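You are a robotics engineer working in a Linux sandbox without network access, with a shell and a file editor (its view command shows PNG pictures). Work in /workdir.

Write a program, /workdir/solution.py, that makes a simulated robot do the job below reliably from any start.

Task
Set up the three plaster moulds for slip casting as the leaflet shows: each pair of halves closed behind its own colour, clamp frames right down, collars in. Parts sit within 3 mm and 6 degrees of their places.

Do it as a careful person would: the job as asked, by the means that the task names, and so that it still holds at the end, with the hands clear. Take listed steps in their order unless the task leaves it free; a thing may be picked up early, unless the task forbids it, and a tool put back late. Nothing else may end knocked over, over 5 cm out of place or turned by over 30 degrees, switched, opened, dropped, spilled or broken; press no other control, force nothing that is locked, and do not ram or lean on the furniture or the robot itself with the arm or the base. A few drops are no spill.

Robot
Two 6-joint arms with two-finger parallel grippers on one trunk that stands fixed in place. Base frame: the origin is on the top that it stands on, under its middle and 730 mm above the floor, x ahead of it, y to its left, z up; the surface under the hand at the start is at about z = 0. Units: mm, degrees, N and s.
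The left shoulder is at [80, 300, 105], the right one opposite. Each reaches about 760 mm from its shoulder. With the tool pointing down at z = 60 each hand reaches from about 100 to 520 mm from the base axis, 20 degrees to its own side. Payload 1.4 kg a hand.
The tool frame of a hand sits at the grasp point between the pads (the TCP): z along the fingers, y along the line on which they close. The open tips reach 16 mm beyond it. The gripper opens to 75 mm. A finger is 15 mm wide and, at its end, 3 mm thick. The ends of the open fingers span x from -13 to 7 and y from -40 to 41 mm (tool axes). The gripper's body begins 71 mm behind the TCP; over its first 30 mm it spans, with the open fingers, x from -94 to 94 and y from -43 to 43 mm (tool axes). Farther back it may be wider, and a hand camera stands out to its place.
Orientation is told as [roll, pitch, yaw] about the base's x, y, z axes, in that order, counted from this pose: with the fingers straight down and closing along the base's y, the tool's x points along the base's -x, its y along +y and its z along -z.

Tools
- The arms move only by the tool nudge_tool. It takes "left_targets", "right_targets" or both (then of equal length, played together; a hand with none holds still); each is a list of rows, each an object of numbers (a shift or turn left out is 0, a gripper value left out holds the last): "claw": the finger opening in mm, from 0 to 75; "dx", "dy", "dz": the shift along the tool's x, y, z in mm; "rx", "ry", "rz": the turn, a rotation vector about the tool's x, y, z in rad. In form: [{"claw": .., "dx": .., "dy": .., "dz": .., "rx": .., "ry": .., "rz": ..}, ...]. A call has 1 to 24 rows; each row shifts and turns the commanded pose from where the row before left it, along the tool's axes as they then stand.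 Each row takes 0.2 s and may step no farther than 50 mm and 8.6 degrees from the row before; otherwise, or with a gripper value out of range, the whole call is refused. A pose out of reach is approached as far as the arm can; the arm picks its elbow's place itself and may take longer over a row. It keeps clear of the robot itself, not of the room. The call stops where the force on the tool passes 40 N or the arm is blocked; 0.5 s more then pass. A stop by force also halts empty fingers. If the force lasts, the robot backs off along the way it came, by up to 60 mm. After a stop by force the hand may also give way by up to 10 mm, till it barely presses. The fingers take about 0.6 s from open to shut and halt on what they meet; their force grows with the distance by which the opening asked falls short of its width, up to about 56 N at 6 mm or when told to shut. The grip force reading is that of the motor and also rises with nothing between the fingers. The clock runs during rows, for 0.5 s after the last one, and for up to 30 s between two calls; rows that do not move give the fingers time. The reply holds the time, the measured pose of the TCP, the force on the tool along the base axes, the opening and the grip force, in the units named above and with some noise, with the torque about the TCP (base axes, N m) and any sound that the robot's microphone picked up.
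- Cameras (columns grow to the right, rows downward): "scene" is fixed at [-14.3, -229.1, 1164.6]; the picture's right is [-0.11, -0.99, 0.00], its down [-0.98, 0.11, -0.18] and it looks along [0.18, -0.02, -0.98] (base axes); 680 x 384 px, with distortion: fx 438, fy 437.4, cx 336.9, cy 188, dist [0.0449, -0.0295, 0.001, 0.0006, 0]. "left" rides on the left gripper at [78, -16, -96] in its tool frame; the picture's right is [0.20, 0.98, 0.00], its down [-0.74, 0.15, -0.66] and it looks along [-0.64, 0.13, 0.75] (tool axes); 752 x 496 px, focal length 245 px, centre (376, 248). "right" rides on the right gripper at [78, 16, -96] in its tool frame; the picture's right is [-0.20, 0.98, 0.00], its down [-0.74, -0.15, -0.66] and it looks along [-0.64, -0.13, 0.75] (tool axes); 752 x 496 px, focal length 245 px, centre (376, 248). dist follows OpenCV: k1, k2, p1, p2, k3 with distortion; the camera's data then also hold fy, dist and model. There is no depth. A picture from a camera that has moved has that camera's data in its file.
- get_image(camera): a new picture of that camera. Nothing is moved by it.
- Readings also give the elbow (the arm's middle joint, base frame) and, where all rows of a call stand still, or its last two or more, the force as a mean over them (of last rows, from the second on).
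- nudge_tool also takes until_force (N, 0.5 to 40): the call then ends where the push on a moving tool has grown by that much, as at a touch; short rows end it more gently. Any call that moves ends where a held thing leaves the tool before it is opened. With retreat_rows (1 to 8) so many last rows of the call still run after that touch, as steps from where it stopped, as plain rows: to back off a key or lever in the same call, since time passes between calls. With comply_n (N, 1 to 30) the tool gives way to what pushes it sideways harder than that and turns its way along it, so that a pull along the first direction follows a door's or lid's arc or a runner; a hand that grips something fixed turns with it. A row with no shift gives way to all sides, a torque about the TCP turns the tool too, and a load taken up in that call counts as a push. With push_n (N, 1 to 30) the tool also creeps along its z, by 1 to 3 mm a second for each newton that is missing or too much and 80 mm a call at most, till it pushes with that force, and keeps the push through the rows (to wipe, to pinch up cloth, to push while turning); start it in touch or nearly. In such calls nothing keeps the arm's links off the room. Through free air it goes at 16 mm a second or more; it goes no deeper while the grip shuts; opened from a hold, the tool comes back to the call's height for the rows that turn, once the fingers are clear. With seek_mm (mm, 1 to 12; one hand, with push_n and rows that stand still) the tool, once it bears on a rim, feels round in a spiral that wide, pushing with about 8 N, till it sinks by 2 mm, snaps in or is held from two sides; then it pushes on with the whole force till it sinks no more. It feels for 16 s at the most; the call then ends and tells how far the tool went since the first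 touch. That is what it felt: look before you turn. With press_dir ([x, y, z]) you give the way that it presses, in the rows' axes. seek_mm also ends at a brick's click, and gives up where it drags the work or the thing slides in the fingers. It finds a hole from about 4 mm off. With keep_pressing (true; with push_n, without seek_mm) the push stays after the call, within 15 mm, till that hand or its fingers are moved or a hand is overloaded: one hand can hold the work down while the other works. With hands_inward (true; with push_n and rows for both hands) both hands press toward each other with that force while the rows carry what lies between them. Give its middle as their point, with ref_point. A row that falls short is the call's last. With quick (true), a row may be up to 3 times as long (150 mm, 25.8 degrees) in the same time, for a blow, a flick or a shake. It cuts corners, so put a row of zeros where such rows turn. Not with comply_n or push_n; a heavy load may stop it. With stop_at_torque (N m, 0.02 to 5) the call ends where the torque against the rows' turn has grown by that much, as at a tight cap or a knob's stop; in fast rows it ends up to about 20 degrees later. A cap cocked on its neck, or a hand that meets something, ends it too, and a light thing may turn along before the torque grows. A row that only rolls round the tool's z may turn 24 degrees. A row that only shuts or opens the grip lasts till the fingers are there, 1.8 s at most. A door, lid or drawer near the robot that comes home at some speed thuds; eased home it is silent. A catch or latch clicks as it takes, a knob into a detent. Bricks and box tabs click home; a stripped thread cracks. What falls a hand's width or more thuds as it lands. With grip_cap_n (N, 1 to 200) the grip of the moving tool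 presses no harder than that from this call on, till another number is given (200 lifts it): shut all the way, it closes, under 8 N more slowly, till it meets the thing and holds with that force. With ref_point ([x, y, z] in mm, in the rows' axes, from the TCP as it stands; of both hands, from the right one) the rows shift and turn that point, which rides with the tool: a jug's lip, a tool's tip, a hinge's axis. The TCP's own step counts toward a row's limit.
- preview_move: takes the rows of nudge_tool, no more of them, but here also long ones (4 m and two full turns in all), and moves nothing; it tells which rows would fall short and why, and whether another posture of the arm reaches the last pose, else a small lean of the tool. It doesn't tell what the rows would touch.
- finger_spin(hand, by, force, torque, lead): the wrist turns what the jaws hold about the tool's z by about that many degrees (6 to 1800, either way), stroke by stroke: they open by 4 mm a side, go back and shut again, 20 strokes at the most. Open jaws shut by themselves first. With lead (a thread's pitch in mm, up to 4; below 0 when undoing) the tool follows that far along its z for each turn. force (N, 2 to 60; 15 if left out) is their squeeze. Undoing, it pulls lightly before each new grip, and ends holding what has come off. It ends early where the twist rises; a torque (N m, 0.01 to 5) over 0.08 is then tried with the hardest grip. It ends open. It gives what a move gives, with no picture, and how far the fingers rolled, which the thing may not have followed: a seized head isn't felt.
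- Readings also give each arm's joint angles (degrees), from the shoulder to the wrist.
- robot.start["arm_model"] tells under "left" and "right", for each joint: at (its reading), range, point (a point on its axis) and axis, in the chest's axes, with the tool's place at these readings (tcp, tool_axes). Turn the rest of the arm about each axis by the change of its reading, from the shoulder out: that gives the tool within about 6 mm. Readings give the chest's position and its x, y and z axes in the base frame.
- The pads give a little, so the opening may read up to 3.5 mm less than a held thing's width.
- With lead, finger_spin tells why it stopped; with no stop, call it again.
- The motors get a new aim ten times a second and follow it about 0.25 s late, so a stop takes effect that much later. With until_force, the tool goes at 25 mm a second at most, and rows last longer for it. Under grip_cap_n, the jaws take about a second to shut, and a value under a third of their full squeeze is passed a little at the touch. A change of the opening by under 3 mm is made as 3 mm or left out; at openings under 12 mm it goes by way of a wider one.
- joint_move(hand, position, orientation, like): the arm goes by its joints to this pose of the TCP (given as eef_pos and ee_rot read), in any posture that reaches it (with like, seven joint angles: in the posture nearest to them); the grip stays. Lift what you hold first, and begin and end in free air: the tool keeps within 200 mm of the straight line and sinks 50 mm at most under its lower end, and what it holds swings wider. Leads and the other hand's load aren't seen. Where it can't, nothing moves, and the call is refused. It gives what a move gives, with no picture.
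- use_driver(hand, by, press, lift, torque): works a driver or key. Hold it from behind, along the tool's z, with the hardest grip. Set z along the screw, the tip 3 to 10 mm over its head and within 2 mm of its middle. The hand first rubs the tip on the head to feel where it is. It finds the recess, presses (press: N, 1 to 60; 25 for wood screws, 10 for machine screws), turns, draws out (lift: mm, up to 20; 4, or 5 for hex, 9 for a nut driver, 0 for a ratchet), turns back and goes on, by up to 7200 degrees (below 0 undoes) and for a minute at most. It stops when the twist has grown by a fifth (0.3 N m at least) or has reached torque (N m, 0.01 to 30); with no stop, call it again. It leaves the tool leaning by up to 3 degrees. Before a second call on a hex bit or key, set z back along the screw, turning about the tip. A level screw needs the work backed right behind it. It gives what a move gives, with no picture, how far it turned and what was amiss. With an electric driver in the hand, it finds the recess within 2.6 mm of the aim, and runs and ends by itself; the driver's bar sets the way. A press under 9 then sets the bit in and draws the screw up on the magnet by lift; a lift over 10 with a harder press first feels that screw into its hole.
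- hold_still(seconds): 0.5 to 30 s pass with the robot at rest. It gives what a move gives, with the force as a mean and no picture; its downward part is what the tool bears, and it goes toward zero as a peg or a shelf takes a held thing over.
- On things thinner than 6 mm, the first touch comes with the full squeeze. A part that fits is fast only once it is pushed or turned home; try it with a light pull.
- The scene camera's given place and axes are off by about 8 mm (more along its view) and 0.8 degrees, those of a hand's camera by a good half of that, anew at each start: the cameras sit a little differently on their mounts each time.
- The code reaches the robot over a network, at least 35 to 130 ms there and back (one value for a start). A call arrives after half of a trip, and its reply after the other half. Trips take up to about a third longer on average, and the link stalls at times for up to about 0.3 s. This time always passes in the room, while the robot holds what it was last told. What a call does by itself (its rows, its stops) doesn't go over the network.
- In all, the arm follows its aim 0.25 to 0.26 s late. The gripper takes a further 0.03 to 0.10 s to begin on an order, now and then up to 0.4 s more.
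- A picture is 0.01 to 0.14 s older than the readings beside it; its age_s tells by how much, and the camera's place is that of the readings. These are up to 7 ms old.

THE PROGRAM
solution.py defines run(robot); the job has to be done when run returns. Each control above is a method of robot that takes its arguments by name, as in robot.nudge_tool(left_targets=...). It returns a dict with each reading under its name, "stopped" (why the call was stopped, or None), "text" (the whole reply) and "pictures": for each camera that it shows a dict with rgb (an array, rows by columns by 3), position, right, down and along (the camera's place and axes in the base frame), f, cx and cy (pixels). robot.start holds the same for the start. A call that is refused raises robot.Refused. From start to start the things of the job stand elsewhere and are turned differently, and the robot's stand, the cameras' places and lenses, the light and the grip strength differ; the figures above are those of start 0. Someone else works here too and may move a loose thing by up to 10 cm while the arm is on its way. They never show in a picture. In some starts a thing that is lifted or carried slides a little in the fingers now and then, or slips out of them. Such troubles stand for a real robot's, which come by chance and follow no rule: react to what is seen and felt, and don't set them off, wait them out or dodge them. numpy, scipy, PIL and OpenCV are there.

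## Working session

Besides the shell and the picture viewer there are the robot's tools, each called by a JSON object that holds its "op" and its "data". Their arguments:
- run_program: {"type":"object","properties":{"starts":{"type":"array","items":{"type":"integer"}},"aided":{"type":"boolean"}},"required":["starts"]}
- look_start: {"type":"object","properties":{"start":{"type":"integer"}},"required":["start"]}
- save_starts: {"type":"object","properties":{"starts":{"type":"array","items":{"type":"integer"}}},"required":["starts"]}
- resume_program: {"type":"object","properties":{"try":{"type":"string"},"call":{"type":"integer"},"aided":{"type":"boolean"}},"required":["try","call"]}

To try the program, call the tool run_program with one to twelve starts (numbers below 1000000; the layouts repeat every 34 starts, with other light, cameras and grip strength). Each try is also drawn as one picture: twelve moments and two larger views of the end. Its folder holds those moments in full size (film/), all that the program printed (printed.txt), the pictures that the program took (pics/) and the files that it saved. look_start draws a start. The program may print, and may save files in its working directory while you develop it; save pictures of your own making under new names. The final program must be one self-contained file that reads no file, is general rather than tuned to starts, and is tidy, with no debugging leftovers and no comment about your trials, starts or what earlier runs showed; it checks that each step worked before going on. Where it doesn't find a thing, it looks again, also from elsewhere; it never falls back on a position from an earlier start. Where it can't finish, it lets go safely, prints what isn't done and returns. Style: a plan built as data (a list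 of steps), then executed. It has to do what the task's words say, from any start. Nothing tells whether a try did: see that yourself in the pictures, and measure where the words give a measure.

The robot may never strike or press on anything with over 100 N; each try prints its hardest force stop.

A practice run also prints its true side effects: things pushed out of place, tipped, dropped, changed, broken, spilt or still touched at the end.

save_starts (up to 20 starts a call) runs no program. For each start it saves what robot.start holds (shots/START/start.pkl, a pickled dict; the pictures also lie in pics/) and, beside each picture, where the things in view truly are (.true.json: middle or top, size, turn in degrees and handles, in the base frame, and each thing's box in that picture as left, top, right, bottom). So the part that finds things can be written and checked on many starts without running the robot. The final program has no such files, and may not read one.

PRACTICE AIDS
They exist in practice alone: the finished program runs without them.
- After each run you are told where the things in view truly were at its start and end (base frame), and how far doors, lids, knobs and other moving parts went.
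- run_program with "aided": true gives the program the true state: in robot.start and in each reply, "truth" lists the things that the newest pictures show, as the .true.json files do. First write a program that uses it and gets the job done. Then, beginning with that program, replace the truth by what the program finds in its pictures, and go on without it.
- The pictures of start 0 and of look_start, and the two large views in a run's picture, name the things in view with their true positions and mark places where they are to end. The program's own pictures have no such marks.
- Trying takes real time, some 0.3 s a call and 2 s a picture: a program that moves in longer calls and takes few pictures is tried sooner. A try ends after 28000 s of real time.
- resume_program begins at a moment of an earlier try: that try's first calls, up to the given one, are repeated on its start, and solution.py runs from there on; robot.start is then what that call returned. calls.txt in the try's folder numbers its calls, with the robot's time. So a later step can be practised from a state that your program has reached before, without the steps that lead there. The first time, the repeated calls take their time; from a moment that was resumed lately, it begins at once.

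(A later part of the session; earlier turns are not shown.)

```bash
cd /workdir; pkill -f mon.sh; tail -5 mon.txt; ls; wc -l src/*.py
```

```text
P.json
build.py
cams.pkl
col.pkl
col2.pkl
common.py
dev.py
fake.py
fingerV.npy
head0.py
kin0.py
kinres.pkl
lg.sh
lint.py
mon.sh
mont.py
o0.txt
o1.txt
obs.pkl
old
pics
reach.py
runs
scenes
sg.sh
sheet.py
shots
solution.py
src
start0
sub.py
t0.py
t_band.py
t_band2.py
t_beh.py
t_board.py
t_col.py
t_col2.py
t_creep.py
t_ctl.py
t_ctl2.py
t_ctl3.py
t_dbg.py
t_face.py
t_find.py
t_finger.py
t_finger2.py
t_first.py
t_fitall.py
t_fric.py
t_guard.py
t_kin.py
t_kin2.py
t_kin3.py
t_kp.py
t_lash.py
t_leaf.py
t_lk.py
t_load.py
t_map.py
t_model.py
t_params.py
t_pinch.py
t_plan.py
t_rect.py
t_rel.py
t_shape.py
t_still.py
t_why.py
t_world.py
t_x.py
tab.py
v
vw.py
x_ctl.py
x_dev.py
x_one.py
x_probe.py
x_short.py
x_survey.py
    95 src/a_math.py
   221 src/b_shapes.py
   217 src/c_fit.py
   228 src/d_arm.py
   139 src/e_world.py
   387 src/f_find.py
   374 src/g_plan.py
    55 src/h_steps.py
   350 src/i_hands.py
   264 src/j_job.py
  2330 total
```

```bash
cd /workdir; cat src/a_math.py src/b_shapes.py
```

```text
"""Sets up three plaster moulds on the casting bed, in the leaflet's order.

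The hand cameras find every part by fitting its known shape to the edges in their
pictures. The same fits tell where the hands truly are, so each grasp and each
placement is steered by sight and checked by sight afterwards.
Units are mm and radians; a pose is a 4 x 4 matrix.
"""
import contextlib
import functools
import itertools
import math
from dataclasses import dataclass, field, replace

import cv2
import numpy as np
from scipy.spatial import ConvexHull
from scipy.spatial.transform import Rotation

DEG = math.pi / 180
X, Y, Z = np.eye(3)
TOOL_DOWN = np.diag([-1.0, 1.0, -1.0])
HANDS = ("left", "right")


# ---------------------------------------------------------------- poses

def norm(v):
    return float(np.linalg.norm(v))


def unit(v):
    v = np.asarray(v, float)
    return v / np.maximum(np.linalg.norm(v, axis=-1, keepdims=True), 1e-12)


def skew(v):
    return np.array([[0, -v[2], v[1]], [v[2], 0, -v[0]], [-v[1], v[0], 0.0]])


def rot(vector):
    return cv2.Rodrigues(np.asarray(vector, float))[0]


def rotvec(matrix):
    v = np.array([matrix[2, 1] - matrix[1, 2], matrix[0, 2] - matrix[2, 0], matrix[1, 0] - matrix[0, 1]]) / 2
    sine, cosine = math.sqrt(v @ v), (matrix[0, 0] + matrix[1, 1] + matrix[2, 2] - 1) / 2
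    if cosine < -0.99:
        return Rotation.from_matrix(matrix[:3, :3]).as_rotvec()
    return v * (math.atan2(sine, cosine) / sine) if sine > 1e-12 else v


def pose(place=(0, 0, 0), turn=None):
    matrix = np.eye(4)
    matrix[:3, 3] = place
    if turn is not None:
        matrix[:3, :3] = turn
    return matrix


def inv(matrix):
    return pose(-matrix[:3, :3].T @ matrix[:3, 3], matrix[:3, :3].T)


def apply(matrix, points):
    return np.asarray(points, float) @ matrix[:3, :3].T + matrix[:3, 3]


def shifted(matrix, by):
    return pose(matrix[:3, 3] + by, matrix[:3, :3])


def stepped(matrix, step):
    """The pose shifted by step[:3] and turned about its own origin by step[3:], in the outer axes."""
    return pose(matrix[:3, 3] + step[:3], rot(step[3:]) @ matrix[:3, :3])


def offset(start, end):
    """The step that leads from one pose to another."""
    return np.r_[end[:3, 3] - start[:3, 3], rotvec(end[:3, :3] @ start[:3, :3].T)]


def lever(arm):
    """Maps a step about one point to the same step about the point that lies `arm` from it."""
    matrix = np.eye(6)
    matrix[:3, 3:] = -skew(arm)
    return matrix


def angle(a, b):
    return math.acos(max(-1.0, min(1.0, float(unit(a) @ unit(b)))))


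def aligning(a, b):
    """The least turn that takes direction a to direction b."""
    return rot(unit(np.cross(a, b)) * angle(a, b))


# ---------------------------------------------------------------- shapes

HEIGHTS = {"red": 46, "blue": 70, "green": 58}
PITCH = 105
POCKETS = {"red": -PITCH, "blue": 0, "green": PITCH}
BOARD, FLOOR, FOOT, SHOULDER, SPIGOT = 9, 12, 17.8, 22.6, 9.1


def box(x, y, z):
    return np.array(list(itertools.product(x, y, z)), float)


def drum(levels, sides=12):
    """Corners of a round body, given as (radius, height) pairs."""
    turns = np.arange(sides) * 2 * math.pi / sides
    return np.array([(r * math.cos(t), r * math.sin(t), z) for r, z in levels for t in turns])


def hull(corners):
    """The planes (outward normal, offset) of a convex body."""
    return np.unique(np.round(ConvexHull(corners).equations, 4) + 0.0, axis=0)


class Shape:
    """A rigid thing: convex solids that hide and collide, and points along the edges that show."""

    def __init__(self, name, colour=None, sides=1, spacing=2.5):
        self.name, self.colour, self.spacing, self.ups, self.parts = name, colour, spacing, [Z], [self]
        self.twins = np.array([pose(turn=rot(Z * 2 * math.pi * i / sides)) for i in range(sides)])
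        self.corners, self.planes, self.rows, self.patches, self.barrels = [], [], [], [], []

    def solid(self, corners):
        self.corners.append(np.asarray(corners, float))
        self.planes.append(hull(corners))

    def line(self, a, b, face, other, weight=1.0):
        """An edge between two faces with the given outward normals."""
        a, b = np.asarray(a, float), np.asarray(b, float)
        count = max(2, round(norm(b - a) / self.spacing))
        for t in (np.arange(count) + 0.8) / (count + 0.6):
            self.rows.append(np.r_[a + t * (b - a), unit(b - a), unit(face), unit(other), weight])

    def loop(self, corners, face, others=None, weight=1.0):
        for i, a in enumerate(corners):
            self.line(a, corners[(i + 1) % len(corners)], face, face if others is None else others[i], weight)

    def square(self, x, y, z, face, outward=1, weight=1.0):
        """A level rectangle whose edges lead on to upright faces."""
        corners = [(x[0], y[0], z), (x[1], y[0], z), (x[1], y[1], z), (x[0], y[1], z)]
        self.loop(corners, face, [outward * n for n in (-Y, X, Y, -X)], weight)

    def arc(self, radius, z, face, wall, span=(0, 2 * math.pi), weight=1.0):
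        """A level arc; its wall's normal is given as (outward, upward)."""
        count = max(4, round(radius * (span[1] - span[0]) / self.spacing))
        for t in span[0] + (np.arange(count) + 0.5) / count * (span[1] - span[0]):
            out = np.array([math.cos(t), math.sin(t), 0])
            self.rows.append(np.r_[radius * out + z * Z, np.cross(Z, out), face,
                                   unit(wall[0] * out + wall[1] * Z), weight])

    def patch(self, colour, centre, u, v):
        """A rectangle of one colour that faces along u x v."""
        centre, u, v = (np.asarray(a, float) for a in (centre, u, v))
        face = unit(np.cross(u, v))
        corners = np.array([centre - u - v, centre + u - v, centre + u + v, centre - u + v])
        self.patches.append((colour, corners, face))
        self.loop(corners, face, weight=2.5)

    def finish(self):
        rows = np.array(self.rows).reshape(-1, 13)
        self.points, self.tangents, self.faces, self.others = (rows[:, i:i + 3] for i in (0, 3, 6, 9))
        self.weights = rows[:, 12]
        self.outline = np.vstack(self.corners)
        self.centre = (self.outline.min(0) + self.outline.max(0)) / 2
        self.radius = float(np.linalg.norm(self.outline - self.centre, axis=1).max())
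        return self


def half_shape(colour):
    """Origin under the middle of the parting face; x points out of that face."""
    s = Shape(f"{colour} half", "white", 1)
    height = HEIGHTS[colour]
    step, bevel, top, neck = height - SHOULDER, height - 3.4, 23.25, 10.5
    s.solid(box((-28, 0), (-28, 28), (0, step)))
    s.solid(np.vstack([box((-25, 0), (-25, 25), (step, bevel)), box((-top, 0), (-top, top), (height,))]))
    for half, z, face, hollow in ((28, 0, -Z, 15), (28, step, Z, None), (top, height, Z, neck)):
        s.line((-half, -half, z), (-half, half, z), face, -X)
        for side in (-1, 1):
            s.line((-half, side * half, z), (0, side * half, z), face, side * Y)
            if hollow:
                s.line((0, side * hollow, z), (0, side * half, z), face, X)
    s.line((-25, -25, bevel), (-25, 25, bevel), Z, -X, weight=-1)
    for side in (-1, 1):
        s.line((-25, side * 25, bevel), (0, side * 25, bevel), Z, side * Y, weight=-1)
        for half, z in ((28, (0, step)), (25, (step, bevel))):
            s.line((-half, side * half, z[0]), (-half, side * half, z[1]), -X, side * Y)
            s.line((0, side * half, z[0]), (0, side * half, z[1]), X, side * Y)
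        s.line((0, side * neck, height - 16), (0, side * neck, height), X, -side * Y)
    s.arc(neck, height, Z, (-1, 0), (math.pi / 2, 3 * math.pi / 2))
    s.patch(colour, (-18.2, 0, height), 3.1 * X, 17.9 * Y)
    s.patch(colour, (-28, 0, step - 5.3), 3.2 * Z, 22 * Y)
    s.ups += [X, -X]
    return s.finish()


def pair_shape(colour):
    """Two halves, closed; it has the left one's axes."""
    s, half, mirror = Shape(f"{colour} pair", "white"), HALF_SHAPES[colour], np.diag([-1.0, -1.0, 1.0])
    for corners in half.corners:
        s.solid(np.vstack([corners, corners @ mirror]))
    for turn in (np.eye(3), mirror):
        s.rows += [np.r_[(row[:12].reshape(4, 3) @ turn).ravel(), row[12]] for row in half.rows if row[0] < 0]
        s.patches += [(colour, corners @ turn, face @ turn) for _, corners, face in half.patches]
    s.parts = [half, half]
    return s.finish()


def foot_shape():
    s = Shape("foot", "white", 4)
    s.solid(box((-28, 28), (-28, 28), (0, FOOT)))
    s.solid(drum([(15, FOOT), (13, 23)]))
    s.square((-28, 28), (-28, 28), FOOT, Z)
    s.square((-28, 28), (-28, 28), 0, -Z)
    for x, y in itertools.product((-1, 1), (-1, 1)):
        s.line((28 * x, 28 * y, 0), (28 * x, 28 * y, FOOT), x * X, y * Y)
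    s.arc(13, 23, Z, (5, 2))
    s.arc(15, FOOT, Z, (5, 2))
    return s.finish()


def frame_shape():
    s = Shape("frame", "orange", 4)
    inner = 25.75
    for side in (-1, 1):
        s.solid(box((side * inner, side * 29), (-29, 29), (0, 16)))
        s.solid(box((-29, 29), (side * inner, side * 29), (0, 16)))
    for z, face in ((0, -Z), (16, Z)):
        s.square((-29, 29), (-29, 29), z, face)
        s.square((-inner, inner), (-inner, inner), z, face, -1)
    for x, y in itertools.product((-1, 1), (-1, 1)):
        s.line((29 * x, 29 * y, 0), (29 * x, 29 * y, 16), x * X, y * Y)
    return s.finish()


def collar_shape():
    s = Shape("collar", "dark", 24)
    s.solid(drum([(21, SPIGOT), (21, 26)], 20))
    s.solid(drum([(9.5, 0), (9.5, SPIGOT)]))
    s.arc(21, 26, Z, (1, 0))
    s.arc(16.8, 26, Z, (-1, 0.6))
    s.arc(21, SPIGOT, -Z, (1, 0))
    s.barrels.append((21, SPIGOT, 26))
    s.ups.append(unit((SPIGOT, 0, 12)))
    return s.finish()


def bed_shape():
    """Origin under the middle pocket; x runs from the red pocket to the green one, the marks lie toward -y."""
    s = Shape("bed", "wood", 1, 4.0)
    front, back = -48, 42
    s.solid(box((-160, 160), (front, back), (0, FLOOR)))
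    for side, edge in ((-1, front), (1, back)):
        s.solid(box((-160, 160), (side * 29, edge), (FLOOR, 18)))
        s.solid(box((side * 29, side * (PITCH - 29)), (-29, 29), (FLOOR, 18)))
        s.solid(box((side * (PITCH + 29), side * 160), (-29, 29), (FLOOR, 18)))
    s.square((-160, 160), (front, back), 18, Z)
    s.square((-160, 160), (front, back), 0, -Z)
    for colour, x in POCKETS.items():
        s.square((x - 29, x + 29), (-29, 29), 18, Z, -1)
        s.square((x - 29, x + 29), (-29, 29), FLOOR, Z, -1, weight=0.3)
        s.patch(colour, (x, -38.7, 18), 22 * X, 5.5 * Y)
    return s.finish()


def board_shape():
    s = Shape("board", "brown", 2, 10.0)
    s.solid(box((-165, 165), (-400, 400), (0, BOARD)))
    s.square((-165, 165), (-400, 400), BOARD, Z)
    s.square((-165, 165), (-400, 400), 0, -Z)
    return s.finish()


def leaflet_shape():
    """Origin under the middle of its lower edge; it leans back along x."""
    s = Shape("leaflet", "white", 1, 10.0)
    corners = np.array([(0, -210, 0), (0, 210, 0), (146, 210, 272), (146, -210, 272)], float)
    s.solid(np.vstack([corners, corners[2:] * (1, 1, 0)]))
    s.loop(corners, unit((-272, 0, 146)))
    return s.finish()


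def finger_shape(hand, opening):
    """The fingers' edges that stand out against the scene in the hand's own camera (tool axes)."""
    s = Shape("fingers", spacing=2.0)
    s.corners.append(box((0,), (0,), (0,)))
    lines = [((7.2, 25.2, -54.5), (7.3, 7.55, -12.7)), ((7.3, 7.55, -12.7), (7.3, 2.7, 14.2)),
             ((4, 0.2, 14.8), (-5, -0.4, 14.0)), ((-5, -0.4, 14.0), (-45, 2.0, -30.7))]
    heel = [((-30, 24.9, -62.7), (7.3, 25.1, -62.6)), ((7.3, 25.1, -62.6), (7.2, 25.2, -54.8))]
    for side in (-1, 1):
        for ends in lines + (heel if (side > 0) == (hand == "right") else []):
            s.line(*((x, side * (y + opening / 2), z) for x, y, z in ends), X - Z, X - Z)
    return s.finish()


def gripper_solids(opening):
    """Convex pieces of the fingers and of the gripper's body (tool axes)."""
    sections = [(16, -6, 2.6), (-12.7, -30, 7.6), (-36, -50, 17.5), (-55, -75, 25.3), (-64, -92, 25.3),
                (-80, -92, 25.3)]
    solids = []
    for side in (-1, 1):
        for pair in zip(sections, sections[1:]):
            solids.append(np.vstack([box((back, 7.4), (side * opening / 2, side * (opening / 2 + thick)), (z,))
                                     for z, back, thick in pair]))
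    return solids + [box((-85, 8), (-46, 46), (-106, -70))]


FOOT_SHAPE, FRAME_SHAPE, COLLAR_SHAPE, BED_SHAPE = foot_shape(), frame_shape(), collar_shape(), bed_shape()
HALF_SHAPES = {colour: half_shape(colour) for colour in POCKETS}
PAIR_SHAPES = {colour: pair_shape(colour) for colour in POCKETS}
BOARD_SHAPE, LEAFLET_SHAPE = board_shape(), leaflet_shape()
```

```bash
cd /workdir; cat src/c_fit.py src/d_arm.py
```

```text
# ---------------------------------------------------------------- fitting shapes to pictures

def blocked(planes, eye, points, margin=0.3):
    """Which of the points a convex body hides from the eye."""
    at_eye = planes[:, :3] @ eye + planes[:, 3] + margin
    at_point = points @ planes[:, :3].T + planes[:, 3] + margin
    with np.errstate(divide="ignore", invalid="ignore"):
        crossing = at_eye / (at_eye - at_point)
    enters = np.where(at_eye > 0, np.where(at_point > 0, 2.0, crossing), 0).max(1)
    leaves = np.where((at_eye <= 0) & (at_point > 0), crossing, 1).min(1)
    return enters < leaves


def visible_edges(shape, eye):
    """Points, tangents and weights of the edges that show from an eye given in the shape's axes."""
    view = unit(eye - shape.points)
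    a, b = (view * shape.faces).sum(1), (view * shape.others).sum(1)
    front, back = np.maximum(a, b), np.minimum(a, b)
    rim = back < 0.0
    keep = (front > 0.12) & (rim | ((back > 0.15) & (shape.weights > 0)))
    points, tangents = shape.points[keep], shape.tangents[keep]
    weights = (np.abs(shape.weights) * np.where(rim, 1, 0.6))[keep]
    for radius, low, high in shape.barrels:
        reach = math.hypot(eye[0], eye[1])
        if reach > radius + 1:
            heights = np.linspace(low + 2, high - 2, 5)
            for turn in math.atan2(eye[1], eye[0]) + np.array([-1, 1]) * math.acos(radius / reach):
                points = np.vstack([points, [(radius * math.cos(turn), radius * math.sin(turn), z) for z in heights]])
                tangents, weights = np.vstack([tangents, np.tile(Z, (5, 1))]), np.r_[weights, np.ones(5)]
    hidden = np.zeros(len(points), bool)
    for planes in shape.planes:
        hidden |= blocked(planes, eye, points)
    return points[~hidden], tangents[~hidden], weights[~hidden]


def disc(radius):
    return cv2.getStructuringElement(cv2.MORPH_ELLIPSE, (2 * radius + 1, 2 * radius + 1))


PAD = 48
FINE = 64                         # pictures are kept as whole numbers, in this many steps to a grey level


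class Picture:
    def __init__(self, data):
        self.rgb = np.asarray(data["rgb"]) if "KEEP" in globals() else None  #DEV
        self.smooth = cv2.GaussianBlur(np.asarray(data["rgb"], np.int16) * FINE, (0, 0), 0.7)
        self.f, self.middle = data["f"], np.array([data["cx"], data["cy"]]) - 0.5
        self.size = np.array(self.smooth.shape[1::-1])
        u, _, vt = np.linalg.svd(np.column_stack([data["right"], data["down"], data["along"]]))
        self.camera = pose(data["position"], u @ vt)
        self.free = np.ones(self.smooth.shape[:2], bool)
        self.responses = None

    def painted(self, solids, seen, grow=0):
        """A mask of where convex solids show."""
        mask = np.zeros(self.free.shape, np.uint8)
        for corners in solids:
            there = apply(seen, corners)
            if there[:, 2].min() > 5:
                outline = cv2.convexHull(self.pixels(there).clip(-9000, 9000).astype(np.float32))
                cv2.fillConvexPoly(mask, (outline * 8).round().astype(np.int32), 1, shift=3)
        if grow:
            mask = cv2.dilate(mask, disc(grow))
        return mask > 0

    def edge_maps(self):
        """For eight directions, how clearly an edge with that normal passes near each pixel."""
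        if self.responses is None:
            image = cv2.GaussianBlur(self.smooth.astype(np.float32) / FINE, (0, 0), 0.7)
            gx, gy = (cv2.Sobel(image, -1, *order, scale=1 / 8) for order in ((1, 0), (0, 1)))
            add = np.ones((1, 3), np.float32)
            xx, xy, yy = (cv2.transform(a, add) for a in (gx * gx, gx * gy, gy * gy))
            least = 1.2 + 0.003 * cv2.transform(image, add)
            strength = np.clip((np.sqrt(xx + yy) / least - 1) / 2.5, 0, 1) * self.free
            maps = []
            for turn in np.arange(8) * math.pi / 8:
                c, s = math.cos(turn), math.sin(turn)
                share = (c * c * xx + 2 * c * s * xy + s * s * yy) / (xx + yy + 1e-6)
                share *= share
                maps.append(cv2.GaussianBlur(strength * share * share, (0, 0), 1.0))
            maps = 127 * np.array(maps)
            self.responses = np.pad((maps - 0.6 * maps.mean(0)).round().astype(np.int8), ((0, 0), (PAD, PAD), (PAD, PAD)))
        return self.responses

    def slide(self, shape, seen, reach, hiders=(), most=140):
        """Slides the shape's outline over the picture; gives the best score and the pose that goes with it."""
        _, pixels, normals, weights = self.edges(shape, seen, hiders)
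        if len(pixels) < 12:
            return 0.0, seen
        every = 1 + len(pixels) // most
        pixels, normals, weights = pixels[::every], normals[::every], weights[::every].astype(np.float32)
        reach = int(min(reach, PAD))
        kinds = np.round(np.arctan2(normals[:, 1], normals[:, 0]) / (math.pi / 8)).astype(int) % 8
        cells = pixels.round().astype(int) + PAD - reach
        windows = np.lib.stride_tricks.sliding_window_view(self.edge_maps(), (2 * reach + 1,) * 2, (1, 2))
        scores = np.tensordot(weights / weights.sum() / 127, windows[kinds, cells[:, 1], cells[:, 0]], 1)
        row, column = np.unravel_index(scores.argmax(), scores.shape)
        middle = pixels.mean(0)
        before, after = self.rays(np.array([middle, middle + (column - reach, row - reach)]))
        depth = apply(seen, shape.centre)[2]
        return float(scores[row, column]), shifted(seen, (after - before) * depth)

    def rays(self, pixels):
        return np.column_stack([(pixels - self.middle) / self.f, np.ones(len(pixels))])

    def pixels(self, points):
        """Where points, given in the camera's axes, show."""
        return self.f * points[:, :2] / np.maximum(points[:, 2:], 1.0) + self.middle

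    def shows(self, pixels):
        inside = ((pixels > 3) & (pixels < self.size - 4)).all(1)
        cells = np.where(inside[:, None], pixels, 0).round().astype(int)
        return inside & self.free[cells[:, 1], cells[:, 0]]

    def edges(self, shape, seen, hiders=()):
        """The model's edge points (own axes) with their pixels, image normals and weights."""
        points, tangents, weights = visible_edges(shape, inv(seen)[:3, 3])
        there = apply(seen, points)
        pixels = self.pixels(there)
        keep = self.shows(pixels) & (there[:, 2] > 20)
        for other, place in hiders:
            back = inv(place)
            for planes in other.planes:
                keep &= ~blocked(planes, back[:3, 3], apply(back, there), 0.5)
        along = self.pixels(apply(seen, points + tangents)) - pixels
        weights = weights * np.minimum(1, np.linalg.norm(along, axis=1) * shape.spacing / 3)
        normals = unit(along[:, ::-1] * (1, -1))
        return points[keep], pixels[keep], normals[keep], weights[keep]

    def search(self, pixels, normals, reach, count=3):
        """The strongest steps in colour across each edge point: offsets in pixels and strengths from 0 to 1."""
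        steps = np.arange(-reach - 2, reach + 3)
        profile = 0
        for side in (-1.3, 0, 1.3):
            at = (pixels + side * normals[:, ::-1] * (1, -1))[:, None] + steps[:, None] * normals[:, None]
            profile = profile + cv2.remap(self.smooth, at.astype(np.float32), None, cv2.INTER_CUBIC,
                                          borderMode=cv2.BORDER_REPLICATE) / (3 * FINE)
        slope = np.linalg.norm(profile[:, 2:] - profile[:, :-2], axis=2) / 2
        before, here, after = slope[:, :-2], slope[:, 1:-1], slope[:, 2:]
        least = 1.5 + 0.012 * profile[:, 2:-2].mean(2)
        peaks = np.where((here > before) & (here >= after) & (here > least), here, 0)
        where = steps[2:-2] + (before - after) / np.minimum(2 * (before - 2 * here + after), -1e-6)
        best = np.argsort(-peaks, axis=1)[:, :count]
        peaks, least, where = (np.take_along_axis(a, best, 1) for a in (peaks, least, where))
        strength = np.clip((peaks - least) / (3 * least), 0, 1) * np.sqrt(peaks / np.maximum(peaks[:, :1], 1e-6))
        return np.where(peaks > 0, where, 0), strength

    def slopes(self, points, seen, normals):
        """How far each point moves along its image normal for a step of the pose in the camera's axes."""
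        there = apply(seen, points)
        scale = self.f / there[:, 2:]
        pull = np.column_stack([normals, -(normals * there[:, :2]).sum(1) / there[:, 2]]) * scale
        return np.hstack([pull, np.cross(there - seen[:3, 3], pull)])


@dataclass
class Fit:
    seen: np.ndarray          # the thing's pose in the camera's axes
    info: np.ndarray          # how sharply the picture alone fixes that pose
    pull: np.ndarray          # the picture's pull away from it, where a prior held it back
    support: float            # the share of its visible edges that were found
    length: float             # the weight of its visible edges


def fit_shape(picture, shape, seen, prior=None, hiders=(), reaches=(6, 4, 2, 2)):
    """Moves a pose until the shape's edges lie on the picture's. The prior is (pose, information)."""
    anchor, stiffness = prior or (seen, np.diag([1 / 30 ** 2] * 3 + [1 / (20 * DEG) ** 2] * 3))
    for reach in reaches:
        points, pixels, normals, weights = picture.edges(shape, seen, hiders)
        if len(points) < 8:
            return Fit(seen, np.zeros((6, 6)), np.zeros(6), 0.0, 0.0)
        where, strength = picture.search(pixels, normals, reach)
        for width in (0.6 * reach, 0.4 * reach, 0.3 * reach):
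            moved = ((picture.pixels(apply(seen, points)) - pixels) * normals).sum(1)
            gaps = where - moved[:, None]
            belief = strength * np.exp(-0.5 * (gaps / width) ** 2)
            choice = belief.argmax(1)[:, None]
            gaps, belief = np.take_along_axis(gaps, choice, 1)[:, 0], np.take_along_axis(belief, choice, 1)[:, 0]
            slopes = picture.slopes(points, seen, normals)
            weighted = slopes.T * (belief * weights / max(1.0, 0.3 * reach) ** 2)
            info, pull = weighted @ slopes, weighted @ gaps
            step = np.linalg.solve(info + stiffness, pull + stiffness @ offset(seen, anchor))
            seen = stepped(seen, step)
    found = np.sqrt(strength) * np.exp(-0.5 * ((where - moved[:, None]) / 0.9) ** 2)
    return Fit(seen, info, pull - info @ step, float(found.max(1) @ weights / weights.sum()), float(weights.sum()))


def track(picture, shape, seen, doubt, hiders=()):
    """Fits a shape near where it is expected; doubt is the covariance of that pose."""
    points, pixels, normals, _ = picture.edges(shape, seen, hiders)
    if len(points) < 8:
        return fit_shape(picture, shape, seen, hiders=hiders, reaches=(2,))
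    slopes = picture.slopes(points, seen, normals)
    bends = slopes - normals @ np.linalg.lstsq(normals, slopes, rcond=0.05)[0]
    sway, bend = (math.sqrt(((s @ doubt) * s).sum(1).mean()) for s in (slopes, bends))
    prior, start = (seen, np.linalg.inv(2 * doubt)), seen
    if sway > 1.2:
        count = int(min(bend ** 2 * 1.5, 60))
        steps = np.random.default_rng(0).multivariate_normal(np.zeros(6), doubt, count)
        across = np.diag([1.0, 1.0, 0, 0, 0, 0]) * (shape.radius < 100)
        tries = [picture.slide(shape, stepped(seen, step - across @ step), 3 + 4 * sway, hiders)
                 for step in [np.zeros(6), *steps]]
        start = max(tries, key=lambda t: t[0])[1]
    reaches = (3, 2, 2) if bend < 0.8 else (5, 3, 2, 2) if bend < 2 else (8, 6, 4, 3, 2, 2)
    return fit_shape(picture, shape, start, prior, hiders, reaches)


def find_mount(picture, hand, opening, given):
    """The camera's true pose on its hand, from where the fingers show; given is its nominal pose."""
    shape, seen = finger_shape(hand, opening), inv(given)
    prior = seen, np.diag([1 / 5.0 ** 2] * 3 + [1 / (0.3 * DEG) ** 2] * 3)
    tries = [picture.slide(shape, shifted(seen, depth * Z), 26) for depth in range(-15, 16, 3)]
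    fit = fit_shape(picture, shape, max(tries, key=lambda t: t[0])[1], prior, reaches=(5, 3, 2, 2))
    return inv(fit.seen)


# ---------------------------------------------------------------- the arms

JOINTS = [0, 1, 3, 4, 5, 6]
ZERO = np.array([0, 0, 0, 0, 90, 0]) * DEG
LEAST_REVERSAL = np.array([0.1, 0.15, 0.15, 0.1, 0.12, 0.3]) * DEG
SHYNESS = np.array([0, 0, 0, 0.08, 0.12, 0.08]) * DEG     # a wrist joint that turns back had better fall short


def turns(axis, angles):
    """Rotation matrices about one of the base axes, for an array of angles."""
    c, s = np.cos(angles), np.sin(angles)
    i, j = (axis + 1) % 3, (axis + 2) % 3
    matrices = np.zeros(np.shape(angles) + (3, 3))
    matrices[..., axis, axis] = 1
    matrices[..., i, i], matrices[..., j, j], matrices[..., j, i], matrices[..., i, j] = c, c, s, -s
    return matrices


class Linkage:
    """An arm's geometry. Its joints: swing, shoulder, elbow, wrist pitch, wrist tilt and roll."""

    def __init__(self, model, chest):
        points, axes = np.array(model["point"])[JOINTS] + chest, np.array(model["axis"])[JOINTS]
        tool = np.array(model["tool_axes"]).T
        mirror = np.sign(axes[0, 2])
        self.signs = np.array([mirror, 1, 1, 1, mirror, mirror])
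        q = self.joints(model["at"])
        self.limits = np.sort((np.array(model["range"])[JOINTS].T * DEG - ZERO) * self.signs, axis=0)
        self.base = points[0] * (1, 1, 0)
        flat = (points - self.base) @ turns(2, q[0])
        self.shoulder = flat[1] * (1, 0, 1)
        pitches = turns(1, np.cumsum(q[1:4]))
        self.links = [(flat[i + 2] - flat[i + 1]) @ pitches[i] * keep
                      for i, keep in enumerate([(0, 0, 1), (1, 0, 1), (0, 0, 1)])]
        wrist = self.base + turns(2, q[0]) @ (self.shoulder + sum(p @ link for p, link in zip(pitches, self.links)))
        self.tip = (np.array(model["tcp"]) + chest - wrist) @ tool * (1, 0, 1)

    def joints(self, reading):
        return (np.array(reading)[JOINTS] * DEG - ZERO) * self.signs

    def chain(self, q):
        """The shoulder, elbow and two wrist points, and the tool's pose; q may hold many postures."""
        swing = turns(2, q[..., 0])
        points = [self.base + swing @ self.shoulder]
        for i, link in enumerate(self.links):
            frame = swing @ turns(1, q[..., 1:i + 2].sum(-1))
            points.append(points[-1] + frame @ link)
        tool = np.zeros(q.shape[:-1] + (4, 4))
        tool[..., :3, :3] = frame @ turns(0, q[..., 4]) @ turns(2, q[..., 5])
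        tool[..., :3, 3], tool[..., 3, 3] = points[-1] + tool[..., :3, :3] @ self.tip, 1
        return np.stack(points, -2), tool

    def tool(self, q):
        return self.chain(q)[1]

    def jacobian(self, q):
        """The tool's step for a turn of each joint."""
        points, tool = self.chain(q)
        swing = turns(2, q[0])
        axes = np.array([Z, swing[:, 1], swing[:, 1], swing[:, 1], swing @ turns(1, q[1:4].sum())[:, 0], tool[:3, 2]])
        return np.vstack([np.cross(axes, tool[:3, 3] - np.vstack([self.base, points, points[-1]])).T, axes.T])

    def solve(self, tool):
        """The posture for a pose of the tool (or many); not a number where it is too far."""
        turn = tool[..., :3, :3]
        wrist = tool[..., :3, 3] - turn @ self.tip - self.base
        swing = np.arctan2(wrist[..., 1], wrist[..., 0])
        rest = turns(2, -swing) @ turn
        pitch = np.arctan2(rest[..., 0, 2], rest[..., 2, 2]) % (2 * math.pi)
        upper, fore, last = (norm(link) for link in self.links)
        out = np.hypot(wrist[..., 0], wrist[..., 1]) - last * np.sin(pitch) - self.shoulder[0]
        up = wrist[..., 2] - last * np.cos(pitch) - self.shoulder[2]
        with np.errstate(invalid="ignore"):
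            bend = np.arccos((out ** 2 + up ** 2 - upper ** 2 - fore ** 2) / (2 * upper * fore))
        shoulder = np.arctan2(out, up) - np.arctan2(fore * np.sin(bend), upper + fore * np.cos(bend))
        elbow = bend - math.atan2(self.links[1][0], self.links[1][2])
        return np.stack([swing, shoulder, elbow, pitch - shoulder - elbow, np.arcsin(-rest[..., 1, 2].clip(-1, 1)),
                         np.arctan2(rest[..., 1, 0], rest[..., 1, 1])], -1)

    def room(self, q):
        """How far a posture stays from the ends of the joints; below zero where it can't be taken."""
        return np.nan_to_num(np.minimum(q - self.limits[0], self.limits[1] - q).min(-1), nan=-1.0)


def as_rows(tools):
    return [dict(zip(("dx", "dy", "dz", "rx", "ry", "rz"), map(float, offset(np.eye(4), inv(a) @ b))))
            for a, b in zip(tools, tools[1:])]


class Arm:
    """Drives one arm by postures, and makes up for the friction that leaves each joint short of its aim."""

    def __init__(self, robot, hand):
        self.robot, self.hand = robot, hand
        self.linkage = Linkage(robot.start["arm_model"][hand], np.array(robot.start["chest position"]))
        self.q = self.linkage.joints(robot.start[f"{hand}_joint angles"])
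        self.lash, self.heading, self.play = np.zeros(6), np.zeros(6), np.full(6, 0.1 * DEG)
        self.read(robot.start)
        self.aim, self.shunned = self.q.copy(), []
        self.friction = np.array([0.27, 0.97, 0.84, 0.56, 0.62, 0.52]) * DEG
        self.doubt = np.diag(np.repeat([0.6, 0.08], 6) * DEG) ** 2
        picture = Picture(robot.start["pictures"][hand])
        self.mount = find_mount(picture, hand, self.opening, inv(self.linkage.tool(self.q)) @ picture.camera)

    def read(self, reply):
        self.opening, self.force, place, rpy, angles = (reply[f"{self.hand}_{name}"] for name in (
            "grip_width", "contact_force", "eef_pos", "ee_rot", "joint angles"))
        tool = pose(place, Rotation.from_euler("xyz", rpy, degrees=True).as_matrix() @ TOOL_DOWN)
        q = self.linkage.joints(angles)
        weights = np.array([1, 1, 1, 1 / DEG, 1 / DEG, 1 / DEG]) ** 2
        slopes = self.linkage.jacobian(q)
        q += np.linalg.solve(slopes.T * weights @ slopes + np.eye(6) / DEG ** 2,
                             slopes.T * weights @ offset(self.linkage.tool(q), tool))
        self.reach(q)

    def reach(self, q):
        """Notes a new posture, and on which side of its play it leaves each joint."""
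        self.lash, self.q = np.clip(self.lash + (q - self.q) / self.play, -1, 1), q

    @property
    def link(self):
        """The posture of the links, which trail their motors by the play."""
        return self.q - self.play * self.lash

    def burden(self, q):
        """By how much each joint's friction is scaled in a posture: the shoulder's grows with the reach."""
        reach = norm((self.linkage.chain(q)[0][-1] - self.linkage.base)[:2])
        return np.array([1, max(0.35, reach / 330), 1, 1, 1, 1])

    def rows(self, path, stride):
        """The rows that lead the links through the postures; the slack is taken up before the first leg.

        Without any postures, the rows ease off, so that the arm presses on nothing.
        """
        aims, q = [self.aim], self.link
        if not path:
            aims, self.heading = list(np.linspace(self.aim, self.within(self.q), 3)), np.zeros(6)
        for goal in path:
            turning = (goal - q) * self.heading < 0
            moves = np.abs(goal - q) > np.where(turning, LEAST_REVERSAL, 0.03 * DEG)
            self.heading = np.where(moves, np.sign(goal - q), self.heading)
            lead = self.friction * self.burden(goal) + self.play - SHYNESS * turning
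            lead = np.where(moves, lead * self.heading, aims[-1] - q)
            goal = np.where(moves, goal, q)
            if len(aims) == 1 and 0.4 * DEG < np.abs(q + lead - aims[-1]).max() < 4 * DEG:
                aims.append(self.within(q + 0.15 * (aims[-1] - q) + 0.85 * lead))
            start, end = aims[-1], self.within(goal + lead)
            count = 1
            while True:
                leg = np.linspace(start, end, count + 1)
                tools = self.linkage.tool(leg)
                steps = np.array([offset(a, b) for a, b in zip(tools, tools[1:])])
                excess = max(np.linalg.norm(steps[:, :3], axis=1).max() / stride,
                             np.linalg.norm(steps[:, 3:], axis=1).max() / (8.3 * DEG))
                if excess <= 1:
                    break
                count = max(count + 1, math.ceil(count * excess))
            aims.extend(leg[1:])
            q = goal
        self.aim = aims[-1].copy()
        return as_rows(self.linkage.tool(np.array(aims)))

    def preview(self, path, claw=None):
        """What the robot says of a path of postures, without moving."""
        knots, count = [self.aim, *path], 24 // len(path)
        legs = [np.linspace(a, b, count, endpoint=False) for a, b in zip(knots, knots[1:])]
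        rows = as_rows(self.linkage.tool(np.vstack([*legs, path[-1]])))
        if claw is not None:
            rows[0]["claw"] = float(claw)
        text = self.robot.preview_move(**{f"{self.hand}_targets": rows})["text"]
        if "short" in text: log("preview", text[:300])  #DEV
        return text

    def within(self, q):
        return np.clip(q, self.linkage.limits[0] + 1.5 * DEG, self.linkage.limits[1] - 1.5 * DEG)

    def learn(self, before, settled, free):
        """After a move in free air, mends the idea of the aim and of the friction by how far each joint trails."""
        travel, linkage, burden = np.abs(self.q - before), self.linkage, self.burden(self.q)
        carry = np.eye(12)
        carry[:6, :6] = np.linalg.solve(linkage.jacobian(self.q), lever(
            linkage.tool(self.q)[:3, 3] - linkage.tool(before)[:3, 3]) @ linkage.jacobian(before))
        self.doubt = carry @ self.doubt @ carry.T + np.diag(np.repeat([1, 0.02], 6)) * DEG ** 2 * (
            0.001 + 0.015 * travel.sum())
        for joint, heading in enumerate(self.heading if free else ()):
            behind, band = self.aim[joint] - self.q[joint], self.friction[joint] * burden[joint]
            if travel[joint] < 0.25 * DEG or self.lash[joint] * heading <= 0:
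                heading = np.sign(behind)
                if abs(behind) < band:
                    continue
            slope, surprise = np.kron([1, heading * burden[joint]], np.eye(6)[joint]), behind - heading * band
            noise = (0.1 * DEG + min(0.1 * DEG if settled else 0.3 * DEG, 0.02 * travel[joint])) ** 2
            self.doubt[joint, joint] += max(0, surprise ** 2 / 4 - noise - slope @ self.doubt @ slope)
            gain = self.doubt @ slope / (slope @ self.doubt @ slope + noise)
            self.aim -= gain[:6] * surprise
            self.friction += gain[6:] * surprise
            self.doubt -= np.outer(gain, slope @ self.doubt)


def drive(paths, stride=45, claw=None, rest=0, free=True, **options):
    """Plays paths of postures, one for each arm given, at once; tells why the move was stopped, if it was."""
    before = {arm: arm.q for arm in paths}
    rows = {arm: arm.rows(path, stride) for arm, path in paths.items()}
    count = max(1, max(map(len, rows.values())) + rest)
    for own in rows.values():
        own.extend({} for _ in range(count - len(own)))
        if claw is not None:
            own[0]["claw"] = float(claw)
    robot = next(iter(paths)).robot
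    for first in range(0, count, 24):
        reply = robot.nudge_tool(**{f"{arm.hand}_targets": own[first:first + 24] for arm, own in rows.items()},
                                 **options)
        stopped = reply["stopped"] or ("out of reach" if "out of reach" in reply["text"] else None)
        if stopped:
            break
    for arm, path in paths.items():
        for passed in path[:-1]:
            arm.reach(passed)
        arm.read(reply)
        arm.behind = arm.aim - arm.q  #DEV
        if stopped:
            arm.aim, arm.heading = arm.q.copy(), np.zeros(6)
            arm.doubt[:6, :6] += np.eye(6) * (0.7 * DEG) ** 2
        arm.learn(before[arm], rest > 2, free and rest > 1 and not stopped and norm(arm.force) < 8)
    log_drive(paths, count, reply)  #DEV
    return stopped
```

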